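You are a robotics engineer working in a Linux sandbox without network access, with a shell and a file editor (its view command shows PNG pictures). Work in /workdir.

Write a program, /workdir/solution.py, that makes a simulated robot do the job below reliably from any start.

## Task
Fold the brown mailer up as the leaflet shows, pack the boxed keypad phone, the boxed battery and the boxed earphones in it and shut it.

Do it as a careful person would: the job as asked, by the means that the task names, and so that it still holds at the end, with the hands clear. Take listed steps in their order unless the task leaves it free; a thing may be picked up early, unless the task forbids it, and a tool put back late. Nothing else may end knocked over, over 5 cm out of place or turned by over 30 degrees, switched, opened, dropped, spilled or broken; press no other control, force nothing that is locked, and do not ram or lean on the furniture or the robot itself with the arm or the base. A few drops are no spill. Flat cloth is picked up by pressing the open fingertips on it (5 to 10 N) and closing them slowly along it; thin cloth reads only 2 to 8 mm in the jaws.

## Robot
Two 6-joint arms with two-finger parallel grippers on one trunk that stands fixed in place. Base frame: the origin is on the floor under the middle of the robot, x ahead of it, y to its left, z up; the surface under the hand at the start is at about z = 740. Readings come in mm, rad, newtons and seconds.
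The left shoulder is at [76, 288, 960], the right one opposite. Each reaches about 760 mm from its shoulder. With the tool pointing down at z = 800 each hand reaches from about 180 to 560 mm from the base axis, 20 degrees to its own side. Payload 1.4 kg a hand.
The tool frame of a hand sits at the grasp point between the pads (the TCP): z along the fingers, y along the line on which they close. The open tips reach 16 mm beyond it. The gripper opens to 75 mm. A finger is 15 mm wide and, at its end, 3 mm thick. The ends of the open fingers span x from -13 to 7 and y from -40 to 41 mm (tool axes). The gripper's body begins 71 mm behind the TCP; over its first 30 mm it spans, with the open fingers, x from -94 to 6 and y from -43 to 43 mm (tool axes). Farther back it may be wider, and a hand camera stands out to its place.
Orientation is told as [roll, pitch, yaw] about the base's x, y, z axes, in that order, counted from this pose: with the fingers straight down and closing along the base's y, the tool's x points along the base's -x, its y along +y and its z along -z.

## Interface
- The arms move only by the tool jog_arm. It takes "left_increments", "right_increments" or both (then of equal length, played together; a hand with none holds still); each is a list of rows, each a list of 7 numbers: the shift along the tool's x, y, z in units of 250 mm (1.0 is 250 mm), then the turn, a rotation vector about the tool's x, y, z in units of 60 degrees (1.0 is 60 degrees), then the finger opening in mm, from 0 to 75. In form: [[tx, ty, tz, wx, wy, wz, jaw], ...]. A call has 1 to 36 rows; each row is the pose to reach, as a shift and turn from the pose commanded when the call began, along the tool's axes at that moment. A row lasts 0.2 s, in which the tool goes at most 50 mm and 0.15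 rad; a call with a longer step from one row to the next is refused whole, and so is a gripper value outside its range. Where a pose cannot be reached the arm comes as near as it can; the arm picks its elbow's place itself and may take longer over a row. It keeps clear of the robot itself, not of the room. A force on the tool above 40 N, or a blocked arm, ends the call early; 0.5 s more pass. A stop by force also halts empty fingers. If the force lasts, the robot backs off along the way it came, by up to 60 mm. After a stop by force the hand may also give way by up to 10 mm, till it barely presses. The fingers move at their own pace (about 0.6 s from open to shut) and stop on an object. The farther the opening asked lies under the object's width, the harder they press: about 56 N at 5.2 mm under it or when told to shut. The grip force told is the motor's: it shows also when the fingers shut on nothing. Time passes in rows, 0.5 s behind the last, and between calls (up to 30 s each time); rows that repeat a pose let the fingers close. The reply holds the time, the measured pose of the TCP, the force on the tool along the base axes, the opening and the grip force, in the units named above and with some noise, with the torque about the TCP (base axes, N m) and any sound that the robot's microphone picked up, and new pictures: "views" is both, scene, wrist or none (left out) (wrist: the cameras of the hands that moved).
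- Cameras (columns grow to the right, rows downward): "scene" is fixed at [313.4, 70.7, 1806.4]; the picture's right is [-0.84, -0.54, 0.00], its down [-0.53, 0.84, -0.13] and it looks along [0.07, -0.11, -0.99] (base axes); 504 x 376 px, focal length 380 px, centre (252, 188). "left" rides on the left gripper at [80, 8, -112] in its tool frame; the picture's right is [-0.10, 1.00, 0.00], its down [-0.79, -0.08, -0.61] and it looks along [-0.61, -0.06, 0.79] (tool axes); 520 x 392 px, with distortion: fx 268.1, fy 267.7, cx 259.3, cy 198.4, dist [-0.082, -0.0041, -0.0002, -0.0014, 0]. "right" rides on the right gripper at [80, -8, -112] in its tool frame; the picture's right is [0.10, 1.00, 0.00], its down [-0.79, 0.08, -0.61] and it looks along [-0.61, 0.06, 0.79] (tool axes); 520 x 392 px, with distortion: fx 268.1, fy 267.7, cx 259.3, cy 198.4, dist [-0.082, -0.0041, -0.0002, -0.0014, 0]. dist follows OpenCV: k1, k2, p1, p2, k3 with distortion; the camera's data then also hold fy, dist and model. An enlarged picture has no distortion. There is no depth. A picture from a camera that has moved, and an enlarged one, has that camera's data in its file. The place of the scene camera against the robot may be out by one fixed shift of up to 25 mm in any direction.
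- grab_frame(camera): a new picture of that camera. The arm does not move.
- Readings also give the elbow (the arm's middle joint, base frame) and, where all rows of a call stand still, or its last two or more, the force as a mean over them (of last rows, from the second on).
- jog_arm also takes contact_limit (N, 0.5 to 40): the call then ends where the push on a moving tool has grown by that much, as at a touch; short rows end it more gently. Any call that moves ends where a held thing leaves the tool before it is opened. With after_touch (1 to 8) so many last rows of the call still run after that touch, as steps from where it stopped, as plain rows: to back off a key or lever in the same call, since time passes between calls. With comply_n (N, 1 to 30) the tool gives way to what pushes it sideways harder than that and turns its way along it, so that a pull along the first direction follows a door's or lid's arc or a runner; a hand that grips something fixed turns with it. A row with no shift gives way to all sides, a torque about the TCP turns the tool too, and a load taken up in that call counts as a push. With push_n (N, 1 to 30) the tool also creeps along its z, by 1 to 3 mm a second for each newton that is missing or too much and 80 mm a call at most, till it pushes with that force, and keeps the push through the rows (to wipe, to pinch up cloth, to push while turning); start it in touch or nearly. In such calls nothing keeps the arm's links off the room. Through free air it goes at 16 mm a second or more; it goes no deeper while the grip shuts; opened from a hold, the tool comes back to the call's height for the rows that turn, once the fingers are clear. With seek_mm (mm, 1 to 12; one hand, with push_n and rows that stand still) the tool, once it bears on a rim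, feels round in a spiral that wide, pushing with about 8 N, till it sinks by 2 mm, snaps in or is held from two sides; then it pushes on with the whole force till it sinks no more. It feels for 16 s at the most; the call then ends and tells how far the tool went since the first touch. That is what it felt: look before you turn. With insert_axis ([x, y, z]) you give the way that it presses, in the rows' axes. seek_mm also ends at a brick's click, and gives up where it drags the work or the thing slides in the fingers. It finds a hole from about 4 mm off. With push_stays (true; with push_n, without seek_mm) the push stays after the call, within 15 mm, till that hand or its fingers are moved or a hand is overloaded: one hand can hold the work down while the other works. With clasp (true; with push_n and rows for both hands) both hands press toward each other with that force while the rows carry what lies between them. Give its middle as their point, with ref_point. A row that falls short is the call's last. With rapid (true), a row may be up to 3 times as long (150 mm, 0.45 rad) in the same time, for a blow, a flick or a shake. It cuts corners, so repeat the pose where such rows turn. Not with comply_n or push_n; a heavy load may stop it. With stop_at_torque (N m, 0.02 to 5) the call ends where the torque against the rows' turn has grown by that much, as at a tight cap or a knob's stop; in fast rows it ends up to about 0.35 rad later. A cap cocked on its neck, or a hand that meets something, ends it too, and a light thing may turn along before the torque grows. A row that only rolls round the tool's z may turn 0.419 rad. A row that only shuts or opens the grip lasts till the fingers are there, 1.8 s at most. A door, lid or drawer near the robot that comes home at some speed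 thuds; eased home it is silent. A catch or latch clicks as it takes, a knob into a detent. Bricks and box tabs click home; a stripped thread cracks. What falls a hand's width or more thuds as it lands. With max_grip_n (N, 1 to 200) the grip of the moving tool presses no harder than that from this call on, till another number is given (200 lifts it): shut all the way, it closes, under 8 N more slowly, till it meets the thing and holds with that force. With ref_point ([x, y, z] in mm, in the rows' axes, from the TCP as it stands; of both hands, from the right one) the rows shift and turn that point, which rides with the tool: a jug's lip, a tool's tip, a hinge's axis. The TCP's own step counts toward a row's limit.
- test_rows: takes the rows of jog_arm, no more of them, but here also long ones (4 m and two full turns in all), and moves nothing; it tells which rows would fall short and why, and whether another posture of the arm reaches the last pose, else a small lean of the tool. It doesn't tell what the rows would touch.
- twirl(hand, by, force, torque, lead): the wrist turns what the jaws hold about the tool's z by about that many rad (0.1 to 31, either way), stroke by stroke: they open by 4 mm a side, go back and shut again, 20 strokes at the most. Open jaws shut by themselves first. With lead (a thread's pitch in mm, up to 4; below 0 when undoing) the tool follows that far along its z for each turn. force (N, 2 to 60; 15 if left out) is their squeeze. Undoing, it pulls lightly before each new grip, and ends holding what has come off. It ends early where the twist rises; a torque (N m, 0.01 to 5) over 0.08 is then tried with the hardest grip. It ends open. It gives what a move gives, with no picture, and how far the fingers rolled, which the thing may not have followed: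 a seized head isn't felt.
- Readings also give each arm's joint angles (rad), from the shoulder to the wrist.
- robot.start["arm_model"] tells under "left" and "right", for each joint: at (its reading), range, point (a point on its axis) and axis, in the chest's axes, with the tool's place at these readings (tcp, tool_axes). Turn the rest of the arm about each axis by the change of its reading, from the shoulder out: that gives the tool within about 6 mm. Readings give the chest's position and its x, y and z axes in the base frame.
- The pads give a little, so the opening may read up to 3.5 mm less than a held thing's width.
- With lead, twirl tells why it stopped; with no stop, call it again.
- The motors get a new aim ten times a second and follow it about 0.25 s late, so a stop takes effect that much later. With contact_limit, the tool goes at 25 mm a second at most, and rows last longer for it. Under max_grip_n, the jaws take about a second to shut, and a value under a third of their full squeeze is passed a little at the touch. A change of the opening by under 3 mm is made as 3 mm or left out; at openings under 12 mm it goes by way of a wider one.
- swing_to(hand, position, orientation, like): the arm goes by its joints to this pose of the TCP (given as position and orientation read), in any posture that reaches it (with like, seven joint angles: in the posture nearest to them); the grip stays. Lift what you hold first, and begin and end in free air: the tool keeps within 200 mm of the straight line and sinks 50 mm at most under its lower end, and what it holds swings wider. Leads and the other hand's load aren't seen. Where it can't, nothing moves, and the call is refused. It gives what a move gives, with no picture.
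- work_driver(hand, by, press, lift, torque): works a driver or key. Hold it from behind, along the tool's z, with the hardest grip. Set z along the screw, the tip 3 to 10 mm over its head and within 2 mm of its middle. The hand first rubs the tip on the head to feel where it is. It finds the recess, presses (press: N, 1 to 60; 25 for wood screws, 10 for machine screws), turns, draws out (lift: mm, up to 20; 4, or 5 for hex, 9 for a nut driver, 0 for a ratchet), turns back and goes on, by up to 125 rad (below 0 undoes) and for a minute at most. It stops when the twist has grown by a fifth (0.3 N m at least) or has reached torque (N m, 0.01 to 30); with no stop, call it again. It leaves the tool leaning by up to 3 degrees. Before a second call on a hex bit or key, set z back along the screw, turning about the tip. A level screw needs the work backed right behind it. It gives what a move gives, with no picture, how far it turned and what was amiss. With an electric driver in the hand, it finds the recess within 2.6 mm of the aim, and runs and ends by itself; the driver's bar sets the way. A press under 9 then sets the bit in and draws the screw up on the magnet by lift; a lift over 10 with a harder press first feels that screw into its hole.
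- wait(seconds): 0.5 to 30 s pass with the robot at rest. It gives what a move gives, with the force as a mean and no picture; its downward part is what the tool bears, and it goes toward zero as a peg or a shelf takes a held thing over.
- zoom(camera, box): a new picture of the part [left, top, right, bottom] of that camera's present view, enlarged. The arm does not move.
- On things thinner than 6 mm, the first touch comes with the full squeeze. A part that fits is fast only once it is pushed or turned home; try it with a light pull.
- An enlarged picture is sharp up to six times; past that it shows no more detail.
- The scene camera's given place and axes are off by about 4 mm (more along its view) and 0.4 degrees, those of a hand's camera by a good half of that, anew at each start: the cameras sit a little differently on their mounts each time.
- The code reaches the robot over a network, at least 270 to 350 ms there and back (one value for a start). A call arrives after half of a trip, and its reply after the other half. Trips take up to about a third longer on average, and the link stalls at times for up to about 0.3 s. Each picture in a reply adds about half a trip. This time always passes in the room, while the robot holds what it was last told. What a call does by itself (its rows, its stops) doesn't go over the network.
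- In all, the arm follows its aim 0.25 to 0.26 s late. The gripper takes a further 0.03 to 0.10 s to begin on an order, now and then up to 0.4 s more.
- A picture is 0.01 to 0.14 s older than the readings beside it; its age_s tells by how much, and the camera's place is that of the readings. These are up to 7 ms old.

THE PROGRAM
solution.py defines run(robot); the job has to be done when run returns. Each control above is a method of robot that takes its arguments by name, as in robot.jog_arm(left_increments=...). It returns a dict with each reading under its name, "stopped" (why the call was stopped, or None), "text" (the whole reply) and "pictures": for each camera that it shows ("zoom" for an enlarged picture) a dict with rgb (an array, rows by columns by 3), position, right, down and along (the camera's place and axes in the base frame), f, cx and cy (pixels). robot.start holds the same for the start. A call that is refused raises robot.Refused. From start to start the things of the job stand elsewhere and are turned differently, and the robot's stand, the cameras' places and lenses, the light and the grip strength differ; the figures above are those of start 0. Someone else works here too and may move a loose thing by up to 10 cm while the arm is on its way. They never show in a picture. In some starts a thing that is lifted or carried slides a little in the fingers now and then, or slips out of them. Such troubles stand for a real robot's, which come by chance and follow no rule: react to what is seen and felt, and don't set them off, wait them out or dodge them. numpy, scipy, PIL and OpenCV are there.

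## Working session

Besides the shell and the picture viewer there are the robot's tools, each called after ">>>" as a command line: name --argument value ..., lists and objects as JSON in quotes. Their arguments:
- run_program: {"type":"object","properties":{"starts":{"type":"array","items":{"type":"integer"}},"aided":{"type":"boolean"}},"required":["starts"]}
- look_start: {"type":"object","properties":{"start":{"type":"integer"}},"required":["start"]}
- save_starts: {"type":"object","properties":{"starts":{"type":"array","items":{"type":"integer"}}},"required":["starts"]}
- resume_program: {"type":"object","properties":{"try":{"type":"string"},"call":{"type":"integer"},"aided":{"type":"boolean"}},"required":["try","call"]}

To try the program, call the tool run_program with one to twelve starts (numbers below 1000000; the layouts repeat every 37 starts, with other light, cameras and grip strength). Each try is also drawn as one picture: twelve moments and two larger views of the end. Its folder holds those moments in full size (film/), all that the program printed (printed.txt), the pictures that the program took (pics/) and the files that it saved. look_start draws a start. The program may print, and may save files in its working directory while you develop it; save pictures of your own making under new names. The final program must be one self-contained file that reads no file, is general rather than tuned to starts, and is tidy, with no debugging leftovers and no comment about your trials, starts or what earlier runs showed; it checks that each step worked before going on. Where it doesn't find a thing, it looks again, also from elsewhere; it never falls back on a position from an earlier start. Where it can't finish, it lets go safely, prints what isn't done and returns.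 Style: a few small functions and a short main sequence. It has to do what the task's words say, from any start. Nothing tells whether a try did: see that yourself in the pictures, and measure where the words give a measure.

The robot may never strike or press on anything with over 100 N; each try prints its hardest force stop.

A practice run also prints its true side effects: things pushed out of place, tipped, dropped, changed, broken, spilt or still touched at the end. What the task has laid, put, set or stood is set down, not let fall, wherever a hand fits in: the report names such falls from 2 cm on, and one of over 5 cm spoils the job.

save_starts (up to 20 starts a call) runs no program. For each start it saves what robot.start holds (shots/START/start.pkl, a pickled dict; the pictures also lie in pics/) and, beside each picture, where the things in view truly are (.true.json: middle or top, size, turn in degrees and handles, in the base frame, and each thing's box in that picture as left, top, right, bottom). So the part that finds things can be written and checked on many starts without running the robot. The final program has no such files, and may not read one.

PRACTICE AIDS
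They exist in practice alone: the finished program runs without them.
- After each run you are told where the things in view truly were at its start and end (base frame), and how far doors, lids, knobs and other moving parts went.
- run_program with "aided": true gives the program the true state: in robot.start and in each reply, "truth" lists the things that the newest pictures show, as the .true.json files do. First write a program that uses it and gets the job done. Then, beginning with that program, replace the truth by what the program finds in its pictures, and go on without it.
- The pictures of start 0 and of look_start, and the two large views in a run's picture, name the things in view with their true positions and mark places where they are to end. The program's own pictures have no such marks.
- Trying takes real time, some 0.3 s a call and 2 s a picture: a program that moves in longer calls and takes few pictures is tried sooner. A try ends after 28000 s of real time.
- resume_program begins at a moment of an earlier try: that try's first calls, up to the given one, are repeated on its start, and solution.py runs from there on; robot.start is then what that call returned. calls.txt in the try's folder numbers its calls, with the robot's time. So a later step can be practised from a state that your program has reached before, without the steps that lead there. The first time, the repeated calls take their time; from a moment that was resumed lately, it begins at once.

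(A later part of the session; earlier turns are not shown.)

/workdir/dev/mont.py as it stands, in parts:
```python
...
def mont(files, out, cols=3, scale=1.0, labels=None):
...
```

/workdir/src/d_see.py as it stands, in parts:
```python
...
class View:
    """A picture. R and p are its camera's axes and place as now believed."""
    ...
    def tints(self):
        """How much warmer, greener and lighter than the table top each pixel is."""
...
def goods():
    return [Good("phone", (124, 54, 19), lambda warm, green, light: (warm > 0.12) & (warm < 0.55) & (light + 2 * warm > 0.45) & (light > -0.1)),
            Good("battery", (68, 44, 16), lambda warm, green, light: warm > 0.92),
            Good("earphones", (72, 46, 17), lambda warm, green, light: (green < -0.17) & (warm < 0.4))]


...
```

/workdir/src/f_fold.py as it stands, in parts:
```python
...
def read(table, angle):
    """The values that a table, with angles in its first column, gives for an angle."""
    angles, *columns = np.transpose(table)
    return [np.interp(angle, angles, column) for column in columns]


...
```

```bash
cd /workdir; cat runs/063_start12/notes.txt | cut -c1-220; ls runs/063_start12/pics | grep png | tail -22
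```

```text
## 0 finding the mailer
== checkpoint s0 8 t=25
## 1 laying it out
21 hover battery (447 -201 740) 6 m2 M(401 78) h2 t0 
22 grip r(38 280 11) F(-0.1 -0.0 0.2) w43  
25 down r(23 413 11) F(0.3 0.1 -1.3) w43  
29 hover earphones (556 -297 740) 20 m2  
30 grip r(142 381 12) F(0.1 0.1 -0.4) w44  
33 down r(163 418 12) F(-0.0 0.2 -1.4) w44  
39 drag meant (400 -10) -0 saw (408.1 21.3) 5.5 M(409 22) h5 t0 
43 drag meant (400 -10) -0 saw (404.3 1.1) 2.4 M(405 1) h2 t0 
== checkpoint s1 43 t=0
## 2 raising the back wall
50  see 192 (404.2 -1.0) 2.5 /(405 1) 2 beL=10.4/10.7
54 3 l(108 95 8) F(1.0 -4.4 3.4) w75 M(407 1) h1 t0 beL=31.8 bac=6.1
64 pried l(85 91 44) F(-4.3 -6.0 5.4) w75 M(409 0) h0 t0 beL=27.3 bac=64.2
66  see 141 (407.1 -2.6) 0.6 /(409 0) 0 bac=25.8/25.8 beL=13.4/14.7
72 55 l(142 109 93) F(-1.1 -1.0 0.7) r(-33 25 2) F(2.5 -0.1 -15.4) M(409 -1) h0 t0 wL=10.2 beL=14.7 bac=49.7 lid=2.9
75 75 l(102 108 120) F(-0.8 -1.4 0.9) r(-33 25 2) F(2.7 -0.2 -13.8)  bac=67.7 lid=5.7
78 95 l(53 108 127) F(-2.0 -0.5 -0.6) r(-33 25 3) F(3.1 -0.2 -11.3)  wL=6.6 bac=90.4
82 122 l(-3 108 110) F(-1.9 -0.6 -1.4) r(-33 25 5) F(4.0 -0.5 -10.0) M(410 -1) h0 t1 wL=8.5 bac=117 lid=8.2 feR=1.3 oR=1.4 oL=-5.5 rL=3.9
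84  see 138 (407.1 -2.9) -0.1 /(410 -1) 0 bac=55.2/55.6 beL=10.9/12.9 beR=-1.7/-0.4
89 75 l(98 106 120) F(-0.7 0.2 0.1) r(9 158 1) F(1.0 -2.4 -13.9) M(410 0) h0 t1 wL=2.8 beL=12.9 lid=1 oL=-0
92 95 l(55 109 127) F(-1.0 -0.2 -0.2) r(9 158 1) F(1.0 -2.4 -13.9) M(409 0) h0 t0 oR=-0.1
96 122 l(-3 108 111) F(-1.7 0.1 -0.9) r(9 158 1) F(1.0 -2.4 -13.8) M(409 0) h0 t1 wL=5.1 oR=1.3 oL=-5.5 lid=5 rL=2.5
100 132 l(3 66 72) F(-1.1 -0.5 -2.2) r(9 157 1) F(1.0 -2.3 -13.8)  wL=1.5 beL=4.5 oL=-2.7 bac=129.3
105 142 l(22 27 38) F(-1.1 -2.8 -6.2) r(9 157 1) F(1.0 -2.3 -13.8) M(409 0) h0 t0 bac=138.8 beR=-5.8 lid=1.5 beL=-5.4 oL=0
109 155 l(19 26 30) F(-4.2 -1.3 -11.6) r(9 157 1) F(1.0 -2.3 -13.8)  bac=144.8 beR=-18.4 beL=-19.1
113 170 l(17 27 25) F(-3.4 -2.4 -19.3) r(9 157 1) F(1.0 -2.3 -13.8)  bac=149.9 beR=-33 beL=-33.1
115  see 139 (400.6 -1.3) 2.4 /(403 1) 2 bac=87.9/87.9 beL=-16.3/-14.1 beR=-29.0/-14.2
== checkpoint s2 116 t=240
## 3 sliding the mailer to the work place
119  see 314 (440.5 -5.9) 1.1 /(442 -5) 1 
== checkpoint s3 119 t=253
## 4 raising the front wall
126  see 187 (440.8 -5.6) 1.4 /(442 -5) 1 feL=14.3/15.2
130 3 l(-110 95 10) F(1.5 -5.1 2.9) w75 M(442 -5) h1 t0 feL=22.4 bac=84.5 fro=9.4 beR=-14.2 lid=0.4 rL=-0.1
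151 pried l(-70 91 46) F(4.0 -6.3 4.1) w75 M(446 -4) h0 t1 feL=46.2 fro=71.3
153  see 107 (443.9 -6.1) 0.0 /(446 -4) 0 fro=45.7/35.8 feL=16.4/24.5
192 peak l(-13 60 17) F(6.0 -5.8 -16.1) r(26 24 4) F(0.2 -2.7 -9.1) M(449 -3) h-2 t0 feL=-73.2 fro=159.7 feR=-73.2 rL=0.9 beL=-14
195  see 505 (446.9 -4.2) -1.4 /(449 -3) -2 fro=93.2/None feL=-36.0/-35.0 feR=-39.9/-38.4
== checkpoint s4 195 t=380
## 5 folding the left ears
200  see 237 (420.6 -11.4) -0.7 /(424 -9) -1 bac=83.0/83.2
202 at l(98 121 16) F(-0.1 -0.4 -0.7) M(424 -9) h-1 t0 fro=89.8 feR=-38.3 bac=83.2
212 peak l(18 93 23) F(0.5 -2.0 -1.1)  beL=94.9 feL=-35
213 off l(28 208 57) F(0.5 -0.2 0.3)  beL=47.3
215 at l(47 139 20) F(0.7 -1.1 -2.1)  
226 peak l(41 58 19) F(2.3 -1.9 -2.6)  beL=151.9 bac=78.4
227 off l(15 187 59) F(0.1 -0.3 -0.2)  beL=79.8
229 at l(-99 117 16) F(0.9 -1.2 -1.9)  
246 peak l(-38 57 15) F(-1.1 -1.3 -0.7)  feL=154.2
247 off l(-19 185 54) F(-0.7 0.5 1.4)  feL=81.9
249  see 493 (420.7 -10.1) -0.4 /(423 -9) -1 beL=48.3/79.8 feL=76.6/81.9 bac=78.3/None fro=92.6/None
253  see 238 (420.3 -9.5) -0.5 /(423 -9) -1 bac=77.8/78.3
255 at l(56 140 21) F(0.7 -1.2 -2.1) M(423 -9) h-1 t0 
266 peak l(40 58 18) F(2.7 -2.2 -3.4)  beL=150.7
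267 off l(17 186 63) F(0.4 -0.4 -0.4) M(423 -8) h-1 t0 beL=83.2
269  see 525 (420.2 -9.9) -0.5 /(423 -9) -1 beL=82.9/83.2 feL=77.0/81.8 bac=78.1/None fro=92.7/None
== checkpoint s5 269 t=521
## 6 folding the right ears
273  see 234 (420.5 -10.2) -0.4 /(423 -8) -1 bac=78.2/78.1
275 at r(98 123 11) F(-0.1 -0.5 -0.7) M(423 -9) h-1 t0 
286 peak r(19 93 25) F(0.3 -1.1 -0.0)  beR=92.9 bac=79.9
287 off r(30 205 59) F(-0.5 1.3 0.9)  beR=46.1
289 at r(49 136 21) F(0.0 0.1 -0.1)  
299 peak r(41 58 19) F(2.5 -2.0 -2.9)  beR=151.2 bac=77.1
300 off r(19 185 62) F(-1.0 1.0 1.7)  beR=79.8
302 at r(-100 114 15) F(-0.2 0.2 -0.5)  
319 peak r(-38 58 16) F(-1.0 -1.3 -0.9) M(423 -9) h0 t0 feR=154.1
320 off r(-17 185 54) F(-0.4 0.6 1.2)  feR=81.6
322  see 533 (420.7 -10.2) -0.3 /(423 -9) 0 beR=79.1/None feR=82.2/81.6 bac=77.5/None fro=89.6/None
== checkpoint s6 322 t=615
## 7 folding the left wall
326  see 255 (420.4 -10.1) -0.3 /(422 -9) -1 bac=77.3/77.1
336 square l(48 122 119) F(-1.0 -0.7 -0.5) r(-60 47 38) F(-0.1 -1.6 -12.5) w2 M(422 -9) h0 t2 wL=5.6 fro=92 bac=92.3
337 off l(74 185 117) F(0.2 0.0 0.3) M(422 -9) h0 t0 fro=89.8 wL=1.4 bac=88.8 lid=1.4
340 lifted l(-35 146 116) F(-0.3 -1.1 0.2) w56 r(-60 47 38) F(-0.0 -1.6 -12.5) w2 M(422 -9) h-1 t0 iL=8 rL=8.8 feL=87.3 oL=58.9 bac=86.2 beL=85.2
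342  see 252 (419.7 -7.0) -0.2 /(422 -9) -1 oL=25.6/None rL=2.3/0.9
344 under l(-21 213 44) F(0.8 -2.1 -1.1)  iL=1 rL=0.9 oL=25.4 feL=82.8 beL=83.2
356 88 25 l(-23 83 115) F(0.3 -1.6 -1.0)  iL=6.6 rL=7.9 feL=90 oL=90.4 beL=90 bac=84.9
363 90 90 l(-20 47 67) F(0.2 0.2 -3.0) w58  iL=11.9 rL=85.5 feL=89.1 oL=84 beL=88.6
367 90 130 l(-21 55 37) F(-0.2 0.8 -2.4) w46  iL=36.1 rL=98 oL=88.5 bac=87
371 90 160 l(-21 71 24) F(0.2 1.0 -3.1) w27  iL=61.3
373 7 l(-20 92 24) F(0.6 0.4 -2.3) w9 M(424 -7) h0 t0 iL=107.3 rL=72.9 fro=88.4
374 up l(-23 93 86) F(-0.6 0.2 2.0) w20  rL=78.9 iL=100.3
376  see 487 (420.1 -8.2) 0.1 /(424 -8) 0 
  ! 378 heard click, click
378 on l(-13 83 65) F(0.5 -1.3 -5.2) r(-13 -77 15) F(0.2 -0.5 -0.4) M(424 -8) h0 t0 rL=80.7 iL=98.6 bac=87.9
379 push l(-14 82 63) F(0.3 -2.0 -10.0) r(-11 -92 20) F(0.1 -3.8 -0.9)  rL=81.9
382  see 468 (420.0 -7.1) 0.2 /(424 -8) 0 
== checkpoint s7 382 t=731
## 8 folding the right wall
386  see 253 (418.2 -8.6) 0.6 /(422 -9) 0 bac=88.7/88.1
393 square r(47 122 118) F(-1.6 0.2 -0.1) l(-60 50 38) F(0.0 -1.8 -12.7) w2 M(421 -9) h0 t2 wR=9.6 fro=91.2 iL=97.2 bac=91.2
394 off r(73 185 117) F(-0.1 0.1 0.4) M(421 -9) h0 t1 wR=1.2
397 lifted r(-33 146 116) F(-0.4 -1.0 0.6) w56 l(-60 50 37) F(0.0 -1.6 -12.7) w2 M(421 -9) h0 t0 fro=89.5 iR=8.6 rR=17.9 feR=86.7 oR=54.6
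399  see 257 (418.7 -12.9) -0.0 /(421 -9) 0 oR=22.8/None rR=9.9/8.1
401 under r(-21 213 38) F(-0.1 -0.7 -0.4)  iR=1 rR=8.1 oR=22.8 feR=82 bac=88.3
413 88 25 r(-23 82 114) F(-0.5 0.2 -0.0)  iR=4.5 rR=13.2 feR=89.5 oR=89.4
420 90 90 r(-22 48 67) F(-1.1 0.5 0.1) w58  iR=8.8 rR=89.2 oR=82.5 beR=88.8
425 90 130 r(-22 52 35) F(-0.4 1.0 -0.7) w46  iR=33.6 rR=98 oR=88.4
429 90 160 r(-21 71 23) F(0.3 1.1 -2.6) w27  iR=58.9 oR=90.2 rR=99.2
431 7 r(-20 93 23) F(1.0 0.1 -2.5) w9 M(423 -10) h0 t0 iR=106.5 rR=73.7
432 up r(-21 91 89) F(-0.0 0.3 0.8) w20  rR=79.7 iR=99.5
434  see 431 (417.6 -9.8) 0.3 /(422 -10) 0 
  ! 436 heard click, click
436 on r(-14 82 63) F(0.2 -0.4 -4.4) l(-13 -75 17) F(0.6 -1.7 -2.1) M(422 -10) h0 t0 rR=81.8 iR=97.5
437 push r(-14 82 62) F(0.2 -1.3 -8.9) l(-13 -97 24) F(0.2 -2.9 -1.0) M(422 -11) h0 t0 rR=83.2
440  see 427 (417.0 -11.1) 0.3 /(422 -11) 0 
== checkpoint s8 440 t=845
## 9 packing the phone
441  see 426 (417.2 -11.6) 0.3 /(422 -11) 0 
443 hover phone (389 408 740) 149 m6  iR=96
444 grip l(-27 421 12) F(0.1 -0.1 -0.8) w54  
447 down l(9 1 24) F(1.3 -0.8 -3.6) w54  
== checkpoint s9 452 t=876
## 10 packing the battery
453  see 438 (413.4 -10.3) 1.4 /(418 -10) 1 
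455 hover battery (433 -335 740) 180 m2 M(418 -10) h1 t0 
456 grip r(11 326 12) F(0.6 -0.1 -1.3) w43  
459 down r(-1 -32 36) F(0.7 -0.3 -2.3) w43  
470  see 446 (412.4 -10.3) 1.4 /(418 -10) 1 
472 hover battery (431 -7 740) 178 m19  lid=-2.7
481  see 463 (412.5 -10.4) 1.5 /(419 -10) 1 
483 hover battery (432 -8 740) 179 m21 M(419 -10) h1 t0 
492  see 457 (413.2 -9.6) 1.4 /(419 -10) 1 
494 hover battery (433 -8 740) 178 m21  
503  see 474 (413.5 -9.8) 1.0 /(419 -10) 1 
505 hover battery (433 -6 740) 177 m20  
514  see 469 (413.9 -9.3) 0.9 /(420 -10) 0 
516 hover battery (434 -8 740) 0 m22 M(420 -10) h0 t0 
FAILED the battery is not in the box
556_left.png
556_right.png
557_zoom.png
558_zoom.png
559_left.png
559_right.png
561_right.png
563_left.png
563_right.png
566_left.png
566_right.png
568_left.png
568_right.png
569_zoom.png
570_zoom.png
571_left.png
571_right.png
573_right.png
575_left.png
575_right.png
577_left.png
577_right.png
```

```bash
cd /workdir; cat dev/mont.py; ls runs/063_start12/pics | grep png | awk -F_ '$1>470 && $1<520'; sed -n '440,475p' runs/063_start12/calls.txt | cut -c1-150; ls -la --time-style=full-iso runs/063_start12/ | head; cat runs/063_start12/printed.txt
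```

```text
import cv2, numpy as np, sys
def mont(files, out, cols=3, scale=1.0, labels=None):
    ims=[cv2.imread(f) if isinstance(f,str) else f for f in files]
    ims=[cv2.resize(i,None,fx=scale,fy=scale,interpolation=cv2.INTER_CUBIC if scale>1 else cv2.INTER_AREA) for i in ims]
    h=max(i.shape[0] for i in ims); w=max(i.shape[1] for i in ims)
    rows=(len(ims)+cols-1)//cols
    M=np.zeros((rows*h,cols*w,3),np.uint8)
    for k,i in enumerate(ims):
        r,c=divmod(k,cols); M[r*h:r*h+i.shape[0],c*w:c*w+i.shape[1]]=i
        if labels: cv2.putText(M,str(labels[k]),(c*w+4,r*h+16),0,0.55,(0,255,255),2)
    cv2.imwrite(out,M)
487_left.png
487_right.png
493_left.png
493_right.png
494_left.png
494_right.png
496_left.png
505_left.png
505_right.png
507_left.png
507_right.png
509_right.png
517_left.png
517_right.png
519_left.png
519_right.png
440 845.2 s jog_arm
441 847.5 s jog_arm
442 850.5 s jog_arm
443 853.0 s jog_arm
444 856.4 s jog_arm
445 857.7 s jog_arm
446 862.7 s jog_arm
447 864.5 s jog_arm
448 867.0 s jog_arm
449 868.0 s jog_arm
450 870.2 s jog_arm
451 873.7 s jog_arm
452 876.0 s jog_arm
453 877.4 s jog_arm
454 880.5 s jog_arm
455 883.1 s jog_arm
456 886.5 s jog_arm
457 887.7 s jog_arm
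458 891.6 s jog_arm
459 893.4 s jog_arm
460 895.8 s jog_arm
461 897.3 s jog_arm
462 899.8 s jog_arm
463 902.4 s jog_arm
464 904.7 s jog_arm
465 907.1 s jog_arm
466 909.5 s jog_arm
467 912.1 s jog_arm
468 912.7 s zoom
469 913.3 s zoom
470 916.0 s jog_arm
471 919.1 s jog_arm
472 922.6 s jog_arm
473 926.6 s jog_arm
474 929.2 s jog_arm
475 931.5 s jog_arm
total 88372
drwxr-xr-x  4 agent agent     4096 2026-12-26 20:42:36.156958106 +0000 .
drwxr-xr-x 70 agent agent     4096 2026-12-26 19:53:36.308850657 +0000 ..
-rw-r--r--  1 agent agent    10223 1970-01-01 00:00:00.000000000 +0000 calls.txt
-rw-r--r--  1 agent agent   601393 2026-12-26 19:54:35.548030784 +0000 ck_s0.pkl
-rw-r--r--  1 agent agent   601374 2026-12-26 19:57:09.432953742 +0000 ck_s1.pkl
-rw-r--r--  1 agent agent   601538 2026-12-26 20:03:20.637302736 +0000 ck_s2.pkl
-rw-r--r--  1 agent agent   601538 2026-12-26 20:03:51.314002208 +0000 ck_s3.pkl
-rw-r--r--  1 agent agent   601538 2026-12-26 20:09:01.146437450 +0000 ck_s4.pkl
-rw-r--r--  1 agent agent   601539 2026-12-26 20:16:54.052901743 +0000 ck_s5.pkl
s0:8 s1:43 s2:116 s3:119 s4:195 s5:269 s6:322 s7:382 s8:440 s9:452 FAILED the battery is not in the box 521
```

```bash
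cd /workdir; ls -la --time-style=full-iso runs/063_start*/ck* | awk '{print $7,$9}' | cut -c1-8,19-; cat > dev/q1.py <<'E'
import pickle,sys,numpy as np,cv2
sys.path.insert(0,'/workdir/dev')
from mont import mont
P=pickle.load(open('/workdir/runs/063_start12/pics.pkl','rb'))
ims=[];lab=[]
for r in P:
    if r['n'] in (449,450,461,462,463,464,472):
        for k,p in r['pictures'].items(): ims.append(p['rgb'][...,::-1].copy()); lab.append('%d %s'%(r['n'],k))
print(lab)
mont(ims[:9],'/workdir/dev/a.png',3,1,lab)
E
python dev/q1.py
```

```text
19:54:32 runs/063_start0/ck_s0.pkl
19:59:02 runs/063_start0/ck_s1.pkl
20:05:13 runs/063_start0/ck_s2.pkl
20:06:03 runs/063_start0/ck_s3.pkl
20:10:49 runs/063_start0/ck_s4.pkl
20:16:31 runs/063_start0/ck_s5.pkl
20:21:20 runs/063_start0/ck_s6.pkl
19:54:35 runs/063_start12/ck_s0.pkl
19:57:09 runs/063_start12/ck_s1.pkl
20:03:20 runs/063_start12/ck_s2.pkl
20:03:51 runs/063_start12/ck_s3.pkl
20:09:01 runs/063_start12/ck_s4.pkl
20:16:54 runs/063_start12/ck_s5.pkl
20:22:25 runs/063_start12/ck_s6.pkl
20:29:09 runs/063_start12/ck_s7.pkl
20:35:40 runs/063_start12/ck_s8.pkl
20:36:31 runs/063_start12/ck_s9.pkl
19:54:32 runs/063_start9/ck_s0.pkl
19:58:50 runs/063_start9/ck_s1.pkl
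['463 right', '463 left', '472 right']
```

View /workdir/dev/a.png

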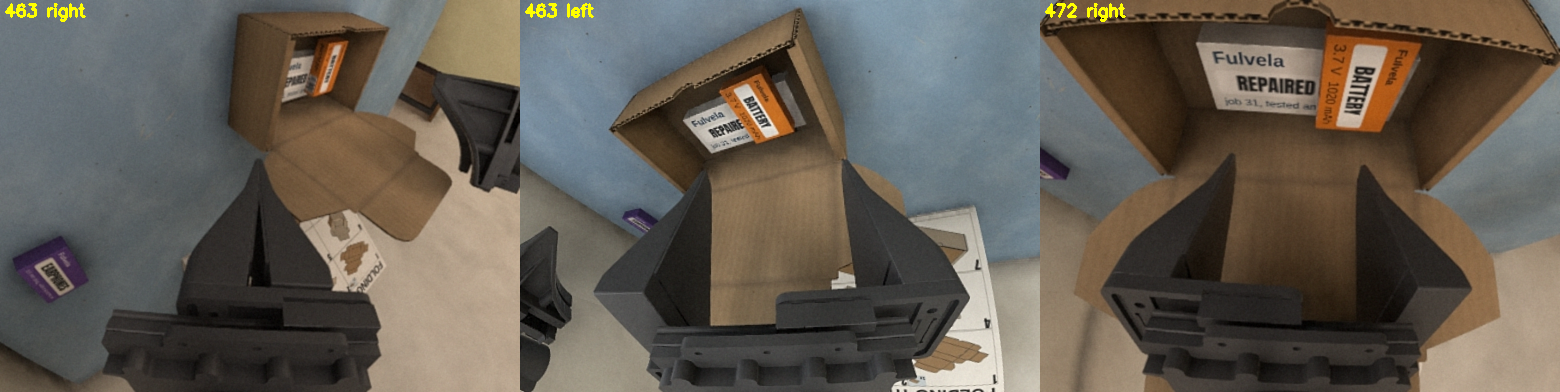

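```bash
cd /workdir; cat > dev/q2.py <<'E'
import pickle,sys,numpy as np,cv2,glob
sys.path.insert(0,'/workdir/dev')
exec(''.join(open(f).read() for f in sorted(glob.glob('/workdir/src/*.py'))))
from mont import mont
ims=[];lab=[]
for run,ns in (('063_start12',(448,449,450,451,463,466,472)),('054_start30',range(400,450))):
  try: P=pickle.load(open('/workdir/runs/%s/pics.pkl'%run,'rb'))
  except Exception as e: print(e); continue
  for r in P:
    if r['n'] in ns:
        for k,p in r['pictures'].items():
            if k not in('left','right'): continue
            if r[k+'_grip_width']<60 or abs(r[k+'_position'][1]+10)>100: continue
            v=View(p); w,g,l=v.tints()
            im=p['rgb'][...,::-1].copy(); o=im.copy()
            for G,c in zip(goods(),((0,255,0),(0,0,255),(255,0,0))): o[G.coloured(w,g,l)]=c
            ims+= [im,o]; lab+=['%d %s'%(r['n'],k),'']
            m=goods()[1].coloured(w,g,l); print(run,r['n'],k,m.sum(),np.percentile(w[m],[10,50,90]).round(2) if m.any() else '',np.percentile(l[m],[10,50,90]).round(2) if m.any() else '')
mont(ims[:16],'/workdir/dev/a.png',4,.75,lab)
E
python dev/q2.py
```

```text
063_start12 451 left 2711 [0.93 0.96 1.49] [-1.5  -0.91 -0.47]
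063_start12 463 left 4940 [0.93 1.13 1.79] [-1.58 -0.85 -0.26]
063_start12 472 right 9844 [0.93 1.46 1.91] [-1.27 -0.73 -0.33]
054_start30 415 left 2621 [0.93 0.96 1.05] [-1.39 -0.96 -0.76]
054_start30 430 left 5088 [0.94 1.04 1.74] [-1.31 -0.82 -0.21]
054_start30 444 left 4322 [0.93 1.26 1.76] [-1.4  -0.85 -0.21]
```

View /workdir/dev/a.png

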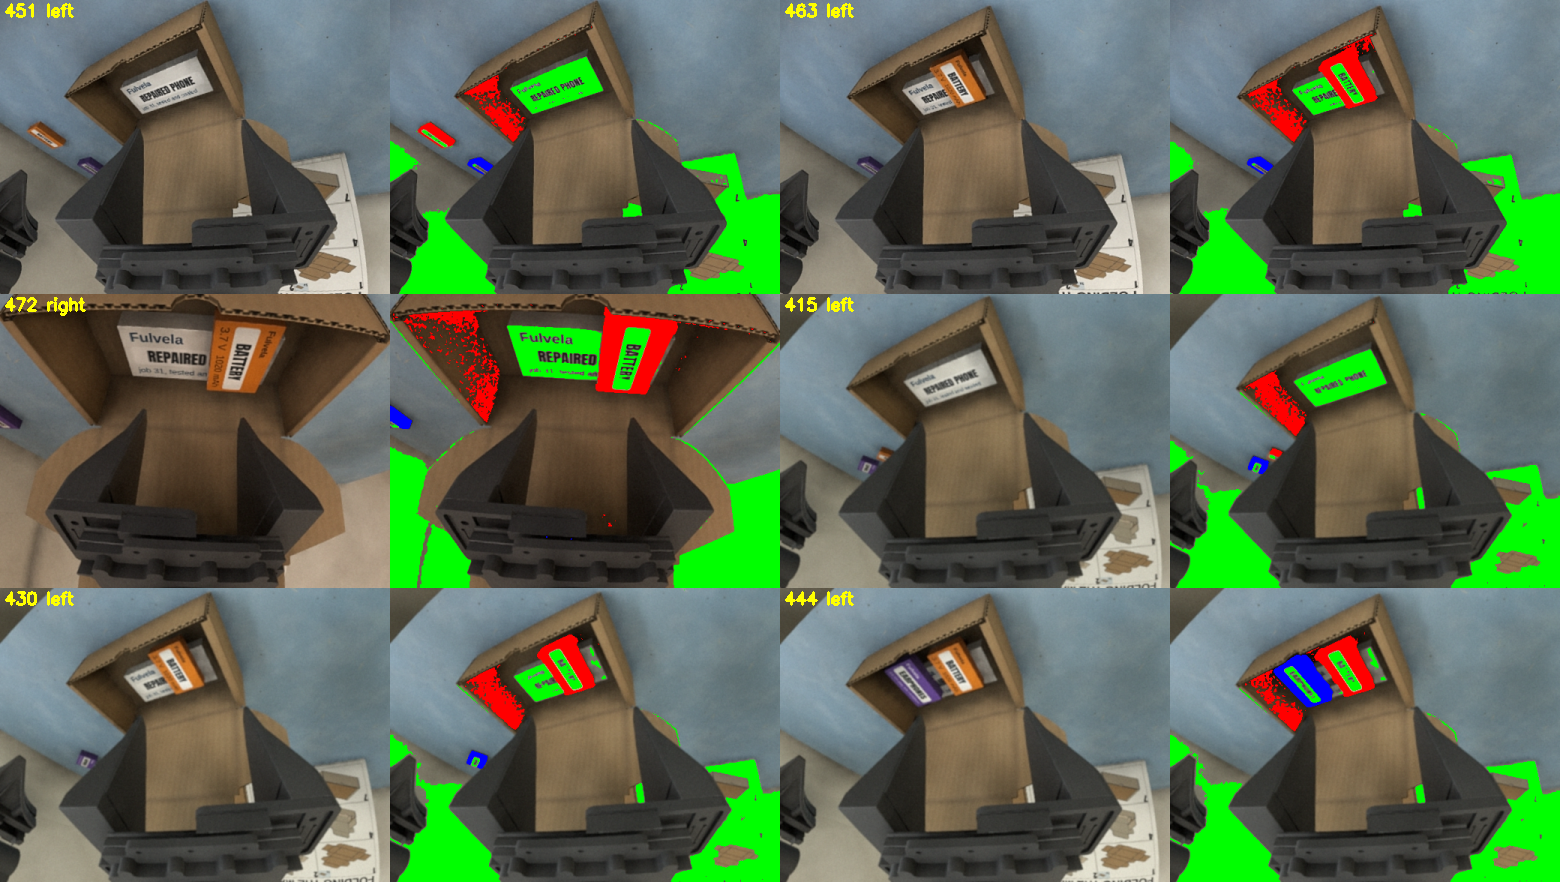

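```bash
cd /workdir; cat > dev/jumps.py <<'E'
import pickle,sys,numpy as np,glob
for d in sorted(glob.glob('/workdir/runs/%s*'%sys.argv[1])):
    try: L=pickle.load(open(d+'/log.pkl','rb'))
    except Exception: continue
    last={}; out=[]
    for r in L:
        for t in r.get('truth') or []:
            if 'centre' in t and 'now' not in t:
                c=np.array(t['centre']); nm=t['name'].split()[-1]
                if nm in last and np.linalg.norm(c-last[nm][0])>15:
                    near=min(np.linalg.norm(np.array(r[s+'_position'])-c) for s in('left','right'))
                    out.append('%s %d-%d %s->%s near%.0f'%(nm,last[nm][1],r['n'],last[nm][0].round().astype(int),c.round().astype(int),near))
                last[nm]=c,r['n']
    print(d.split('/')[-1]); print('  '+'\n  '.join(out))
E
python dev/jumps.py 063; cat runs/063_start9/notes.txt | cut -c1-200 | tail -32; cat runs/063_start0/notes.txt | cut -c1-200 | tail -28
```

```text
063_start0
  phone 18-19 [357 338 749]->[354 338 777] near10
  phone 19-20 [354 338 777]->[353 371 773] near13
  phone 20-21 [353 371 773]->[353 370 751] near13
  earphones 26-27 [ 305 -233  749]->[ 304 -234  778] near15
  earphones 27-28 [ 304 -234  778]->[ 342 -347  774] near13
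  earphones 28-29 [ 342 -347  774]->[ 342 -346  749] near13
  mailer 32-33 [556 -79 741]->[589 -56 742] near241
  mailer 37-38 [589 -56 742]->[512 -63 742] near182
  mailer 42-43 [512 -63 742]->[460 -53 742] near148
  mailer 46-47 [460 -53 742]->[407 -21 742] near167
  mailer 125-126 [395 -12 742]->[427  -8 741] near202
  mailer 204-205 [455  -4 742]->[426  -5 742] near96
063_start12
  battery 22-23 [ 447 -202  748]->[ 444 -203  775] near14
  battery 23-24 [ 444 -203  775]->[ 438 -335  773] near13
  battery 24-25 [ 438 -335  773]->[ 436 -335  748] near13
  earphones 30-31 [ 554 -300  749]->[ 551 -299  774] near14
  earphones 31-32 [ 551 -299  774]->[ 578 -333  774] near13
  earphones 32-33 [ 578 -333  774]->[ 577 -334  749] near13
  mailer 36-37 [401  78 741]->[409  22 742] near143
  mailer 40-41 [409  22 742]->[405   1 742] near157
  mailer 117-118 [403   1 742]->[442  -5 741] near203
  mailer 197-198 [448  -3 742]->[424  -9 742] near93
  phone 444-445 [393 411 750]->[387 408 776] near12
  phone 445-446 [387 408 776]->[428  -6 779] near12
  phone 446-447 [428  -6 779]->[429  -7 760] near12
  battery 456-457 [ 437 -336  748]->[ 434 -336  776] near16
  battery 457-458 [ 434 -336  776]->[414  23 793] near18
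  battery 458-459 [414  23 793]->[415  23 770] near17
063_start9
  phone 17-18 [488 363 750]->[483 363 774] near15
  phone 19-20 [481 376 773]->[479 375 750] near14
  battery 25-26 [ 366 -229  748]->[ 364 -229  776] near11
  battery 26-27 [ 364 -229  776]->[ 372 -337  773] near11
  battery 27-28 [ 372 -337  773]->[ 371 -336  748] near12
  mailer 31-32 [388 102 741]->[369  95 742] near140
  mailer 39-40 [369  87 742]->[375  46 742] near129
  mailer 43-44 [375  46 742]->[384   2 742] near188
## 0 finding the mailer
== checkpoint s0 8 t=26
## 1 laying it out
16 hover phone (485 367 740) 77 m2 M(388 102) h-146 t0 
17 grip l(-230 -160 13) F(-0.2 -0.1 -0.7) w53  
20 down l(-230 -175 12) F(-0.5 0.2 -2.0) w53  
24 hover battery (370 -227 740) 167 m2  
25 grip r(204 -261 13) F(-0.2 -0.1 -1.5) w43  
28 down r(260 -353 13) F(-0.6 -0.4 -3.4) w43  
34 drag meant (387 95) -94 saw (368.3 96.4) -117.7 M(369 95) h-118 t0 
38 drag meant (372 64) -59 saw (370.1 88.0) -82.7 M(369 87) h-83 t0 
42 drag meant (383 26) -25 saw (375.7 47.9) -47.6 M(375 46) h-48 t0 
46 drag meant (400 -10) 0 saw (386.6 3.9) -12.6 M(384 2) h-13 t0 
50 drag meant (400 -10) -0 saw (397.8 -4.7) -4.8 M(395 -7) h-5 t0 
== checkpoint s1 50 t=0
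## 2 raising the back wall
57  see 201 (398.5 -5.5) -4.8 /(395 -7) -5 beL=11.8/12.5
61 3 l(108 95 7) F(0.9 -4.3 3.4) w75 M(396 -7) h-6 t0 beL=31 bac=5.3
71 pried l(83 89 46) F(-4.5 -4.9 4.3) w75 M(398 -8) h-7 t0 beL=22 bac=70.5
73  see 131 (401.3 -6.6) -6.3 /(398 -8) -7 bac=28.9/28.8 beL=13.8/14.9
80 55 l(143 108 97) F(1.6 -2.2 1.6) r(-32 28 4) F(2.4 -0.4 -16.0)  wL=7.9 beL=14.9 bac=52 lid=2.6
83 75 l(101 108 119) F(-0.7 -1.4 0.4) r(-32 28 4) F(2.8 -0.5 -14.3)  wL=10 bac=68.1 lid=5.1
86 95 l(54 108 126) F(-1.4 -0.7 -0.5) r(-32 27 4) F(3.4 -0.7 -11.6)  wL=6.4 bac=90.1
90 122 l(-3 107 111) F(-2.0 -0.8 -2.0) r(-31 27 6) F(3.6 -0.9 -10.0) M(398 -8) h-7 t1 wL=8.2 bac=116.2 lid=8.3 oR=1.3 oL=-5.5 rL=3.8
92  see 139 (400.1 -6.7) -6.3 /(398 -8) -7 bac=55.1/55.3 beL=11.4/13.3 beR=-1.5/-0.2
100 75 l(113 100 115) F(2.0 3.2 -1.1) r(8 159 2) F(1.0 -2.6 -14.3) M(398 -7) h-7 t0 wL=-0.9 oR=-0.1 lid=0.2 bac=49.7
104 95 l(112 100 112) F(-2.1 4.2 -0.9) r(8 159 2) F(1.0 -2.6 -14.3)  oL=0
108 122 l(109 94 106) F(0.3 5.3 -1.6) r(8 159 2) F(1.0 -2.6 -14.3)  bac=47.6
112 132 l(102 85 92) F(1.7 4.8 -1.0) r(8 159 2) F(1.0 -2.6 -14.3) M(399 -7) h-7 t0 bac=42.6
116 142 l(91 65 79) F(0.6 8.6 1.3) r(8 159 2) F(1.0 -2.6 -14.3)  bac=39.2 rL=1.1
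  STOP 117 stopped in row 2 (left hand): the arm was blocked (hand on something outside); the commanded pose is
FAILED an arm met something unforeseen
287 at r(-98 116 17) F(1.4 -1.1 -2.1)  
304 peak r(-38 57 16) F(-1.1 -0.8 -0.6) M(424 -6) h0 t0 feR=154.1
305 off r(-18 185 56) F(-0.2 0.1 0.7)  feR=80.4
307  see 531 (428.4 -10.5) -0.3 /(423 -5) 0 beR=79.0/None feR=82.3/80.4 bac=76.6/None fro=88.9/None
== checkpoint s6 307 t=601
## 7 folding the left wall
311  see 263 (428.4 -10.5) -0.5 /(423 -6) 0 bac=76.2/76.4
321 square l(48 122 118) F(-1.7 0.2 -0.6) r(-61 48 36) F(-0.1 -1.5 -12.0) w2 M(423 -5) h0 t2 wL=5.8 fro=92.3 bac=92.3
322 off l(73 184 118) F(0.2 0.1 0.6) M(423 -5) h0 t0 fro=90 wL=1.5 bac=87.9
325 lifted l(-34 147 115) F(-0.4 -1.3 0.2) w56 r(-61 48 36) F(-0.1 -1.6 -11.9) w2 M(423 -6) h0 t0 iL=8.8 rL=20.5 feL=86.5 oL=52 beL=82.1
327  see 255 (428.0 -7.0) -0.5 /(423 -6) 0 oL=21.8/None rL=10.5/9.3
329 under l(-22 213 36) F(0.6 -0.8 -0.3)  iL=1 rL=9.3 oL=21.4 feL=81.5 bac=83.7 beL=79.4
341 88 25 l(-22 82 115) F(0.0 -0.7 -0.3)  iL=4.7 rL=15.4 feL=89.4 oL=87.9 beL=89.1
349 90 90 l(-20 47 68) F(0.7 -0.1 -3.6) w58 M(423 -5) h0 t0 rL=84.1 iL=12.7 oL=85 bac=81.9
354 90 130 l(-20 52 37) F(-0.6 1.5 -1.7) w46  iL=48.8 oL=87.9 bac=83.2
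357 90 160 l(-22 72 23) F(0.0 1.2 -3.0) w28  iL=72.3 oL=88.9 rL=89.3
359 7 l(-21 91 23) F(1.2 0.4 -2.5) w9  iL=112.3 oL=90 rL=67.7
360 up l(-23 90 89) F(0.3 0.5 0.4) w20  iL=60.1 rL=50.8 feL=86.7 oL=51.1 beL=81.6
362  see 358 (427.3 -9.0) -0.2 /(423 -5) 0 
364 on l(-8 80 71) F(-0.3 0.3 -5.0) r(-12 -77 17) F(0.7 -1.4 -1.4)  iL=63.4 rL=53.2 oL=55 beL=91.5
365 push l(-9 79 69) F(0.2 -1.2 -10.2) r(-11 -91 21) F(0.7 -5.1 -2.3)  
368  see 372 (427.2 -9.1) -0.2 /(423 -5) 0 
370 on l(-9 80 71) F(0.4 -0.8 -5.8) r(-12 -77 16) F(0.2 -0.5 -0.8)  oL=53.8 beL=89
371 push l(-11 79 68) F(0.2 -1.8 -14.9) r(-11 -92 22) F(0.5 -6.5 -2.0)  iL=66.5 rL=51.1
374  see 397 (426.7 -8.7) -0.2 /(423 -5) 0 
376 on l(-8 81 70) F(0.3 -1.1 -6.1) r(-13 -76 16) F(0.3 -0.9 -1.4)  iL=64 rL=53.8
377 push l(-13 80 66) F(0.1 -2.4 -19.9) r(-14 -99 24) F(0.3 -6.3 -0.3) M(414 -1) h-4 t0 iL=75.6 rL=43.4 bac=85.8
FAILED the tabs of the left wall do not lock
```

```bash
cd /workdir; cat dev/dry.py; cat dev/dj.py
```

```text
import sys,glob,inspect,copy
sys.path.insert(0,'/workdir/dev')
for _f in sorted(glob.glob('/workdir/src/*.py')): exec(compile(open(_f).read(),_f,'exec'))
exec(open('/workdir/dev/clear.py').read())
from mont import mont
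np.set_printoptions(precision=2,suppress=True,linewidth=200)
_aim=Mailer.aim
def _aim2(s,*a,**k):
    r=_aim(s,*a,**k); r.state=dict(s.angle) if getattr(s,'copy',0) else None; return r
_fo=Mailer.folded
def _fo2(s,a):
    r=_fo(s,a); r.copy=1; return r
Mailer.folded=_fo2
Mailer.aim=_aim2
_rep=replace
def replace(a,**k):
    r=_rep(a,**k); r.state=getattr(a,'state',None); return r
def fmt(v,d=0): return '('+' '.join('%.*f'%(d,x) for x in v)+')'
class DryArm:
    def __init__(s,side): s.side=side; s.aim=Aim(np.array([300,250.*side,960]),np.diag([-1.,1,-1]),75); s.width=3; s.name=NAME[side]
    def tip(s): return s.aim.point
    def force(s): return np.array(s.aim.force,float)
class DryArms:
    def __init__(s,box,quiet=False): s.arm={k:DryArm(k) for k in NAME}; s.box=box; s.state=dict(box.angle); s.quiet=quiet; s.shots=[]; s.reply={'stopped':None,'text':''}; s.all=[]; s.rowcount=0; s.out=[]
    def __getitem__(s,k): return s.arm[k]
    def move(s,ways,step=40,views='none',**o):
        line=[f for f in inspect.stack(0)[1:5] if f.function not in('move','look','follow')][0]; b=copy.copy(s.box); W={};M={k:(9,0) for k in ways};D={k:0 for k in ways};G=(999,)
        for n in range(max(map(len,ways.values()))):
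            legs={k:(s[k].aim,w[min(n,len(w)-1)]) for k,w in ways.items()}
            new=[getattr(w[n],'state',None) for w in ways.values() if n<len(w)]; new=[x for x in new if x]; st=dict(new[0]) if new else s.state
            if new: st={k:max((x[k] for x in new),key=lambda v:abs(v-s.box.angle[k])) for k in st}
            parts=max(gap((a.place(e.tip),a.R),(e.point,e.R),12,.15) for a,e in legs.values())
            s.rowcount+=max(gap((a.place(e.tip),a.R),(e.point,e.R),step,.125) for a,e in legs.values())
            for t in np.arange(1,parts+1)/parts:
                b.angle={k:s.state[k]+t*(st[k]-s.state[k]) for k in st}
                A={k:legs[k][0].toward(legs[k][1],t) if k in legs else s[k].aim for k in NAME}; Q={k:q_cmd(k,A[k]) for k in NAME}; QT={k:q_true(k,A[k])[0] for k in NAME}
                G=min(G,armgap(QT[1],QT[-1],A[1].jaw,A[-1].jaw)+(n,))
                for k in NAME:
                    if k in ways:
                        q=Q[k][0]; j=np.r_[q-LOW,HIGH-q]; M[k]=min(M[k],(Q[k][1],'%d:q%d'%(n,j.argmin()%6+1) if j.min()<=Q[k][1]+1e-6 else '%d:far'%n),key=lambda x:x[0]); D[k]=max(D[k],Q[k][2])
                        tr=trunk(k,q,A[k].jaw)
                        if tr<15: M[k]=min(M[k],(tr/100,'%d:trunk'%n),key=lambda x:x[0])
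                    for key,d in clearance(b,k,A[k]).items():
                        if d<{'tip':-1.6,'fing':1.5}.get(key[0],7) and d<W.get((k,)+key,(99,))[0]: W[(k,)+key]=(d,n)
            s.state=st
            for k in ways: s[k].aim=legs[k][1]
            s.all.append((b.place,b.heading,dict(st),{k:s[k].aim for k in NAME}))
        key='%s:%d'%(line.function,line.lineno)
        if not s.out or s.out[-1][0]!=key: s.out.append([key,{},0])
        rec=s.out[-1][1]; c=s.out[-1][2]; s.out[-1][2]+=len(max(ways.values(),key=len))
        def put(k,v,t):
            if v<rec.get(k,(1e9,))[0]: rec[k]=(v,t)
        for k in ways:
            if M[k][0]<.2: put((k,'m'),M[k][0],'%s m%.2f[%s+%d]'%(NAME[k][0],*M[k],c))
            if D[k]>.16: put((k,'d'),-D[k],'%s dq%.2f'%(NAME[k][0],D[k]))
        if G[0]<28: put('g',G[0],'gap%d[%d,%d]@%d'%(*G[:3],G[3]+c))
        for k,v in W.items():
            if k[0] in ways and (v[0]<-4.5 or k[1] not in('tip','fing')): put((k[0],k[1].replace('tip','fing'),k[2]),v[0],'%s.%s-%s=%.0f@%d'%(NAME[k[0]][0],k[1],k[2],v[0],v[1]+c))
        return True
    def show(s,idx,out='/workdir/dev/a.png',views=((200,25),(270,5),(180,5)),**k):
        ims=[]
        for i in idx:
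            b=copy.copy(s.box); b.place,b.heading,b.angle,A=s.all[i]; ims+=draw(b,A,views,**k)
        mont(ims,out,len(views) if len(views)>1 else 3)
def note(*a,**k): pass
from dry import *
import dry as _d, pickle, json
_d.checkpoint=lambda n:None
class DrySight:
    def __getattr__(s,k): return lambda *a,**k:300
class DryJob(Job):
    def __init__(s,k):
        s.scene=View(pickle.load(open(f'/workdir/shots/{k}/start.pkl','rb'))['pictures']['scene'])
        T={t['name'].split()[-1]:t for t in json.load(open(f'/workdir/shots/{k}/pics/000_scene.true.json'))['things']}
        try: s.table=pickle.load(open(f'/workdir/dev/cache/t{k}.pkl','rb'))
        except Exception: s.table=Table([s.scene]); pickle.dump(s.table,open(f'/workdir/dev/cache/t{k}.pkl','wb'))
        s.T=T; s.box=Mailer(*LAY[k%37]); s.arms=DryArms(s.box); s.sight=DrySight(); s.goods=goods()
    def look(s,ways): s.move(ways); return 500
    def move(s,ways,step=40,**k): s.arms.move(ways,step)
    def follow(s,ways,*a,**k): s.arms.move(ways,9); return True
    def overview(s,*a): return None
    def views(s,ways): s.move(ways); return [None]
    def report(s):
        return ' | '.join(k+' '+' '.join(t for v,t in rec.values()) for k,rec,_ in s.arms.out if rec)
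LAY=eval("{0:(556,-79,148),1:(418,195,-78),2:(453,75,-141),3:(380,91,-144),4:(405,55,-147),5:(316,28,23),6:(411,169,-67),7:(325,61,3),8:(425,-10,25),9:(388,102,-146),10:(437,-60,-9),11:(457,37,-138),12:(401,78,2),13:(306,-64,20),14:(466,16,30),15:(433,-40,-145),16:(372,76,22),17:(415,-141,16),18:(473,28,-29),19:(501,51,-63),20:(477,-56,99),21:(498,89,-125),22:(397,-42,136),23:(359,-262,9),24:(339,36,16),25:(378,-311,-69),26:(440,18,-4),27:(437,-188,-92),28:(398,51,71),29:(315,12,17),30:(409,-78,6),31:(467,-4,-36),32:(486,-10,117),33:(399,69,44),34:(245,31,-16),35:(353,-22,-6),36:(386,74,14)}")
```

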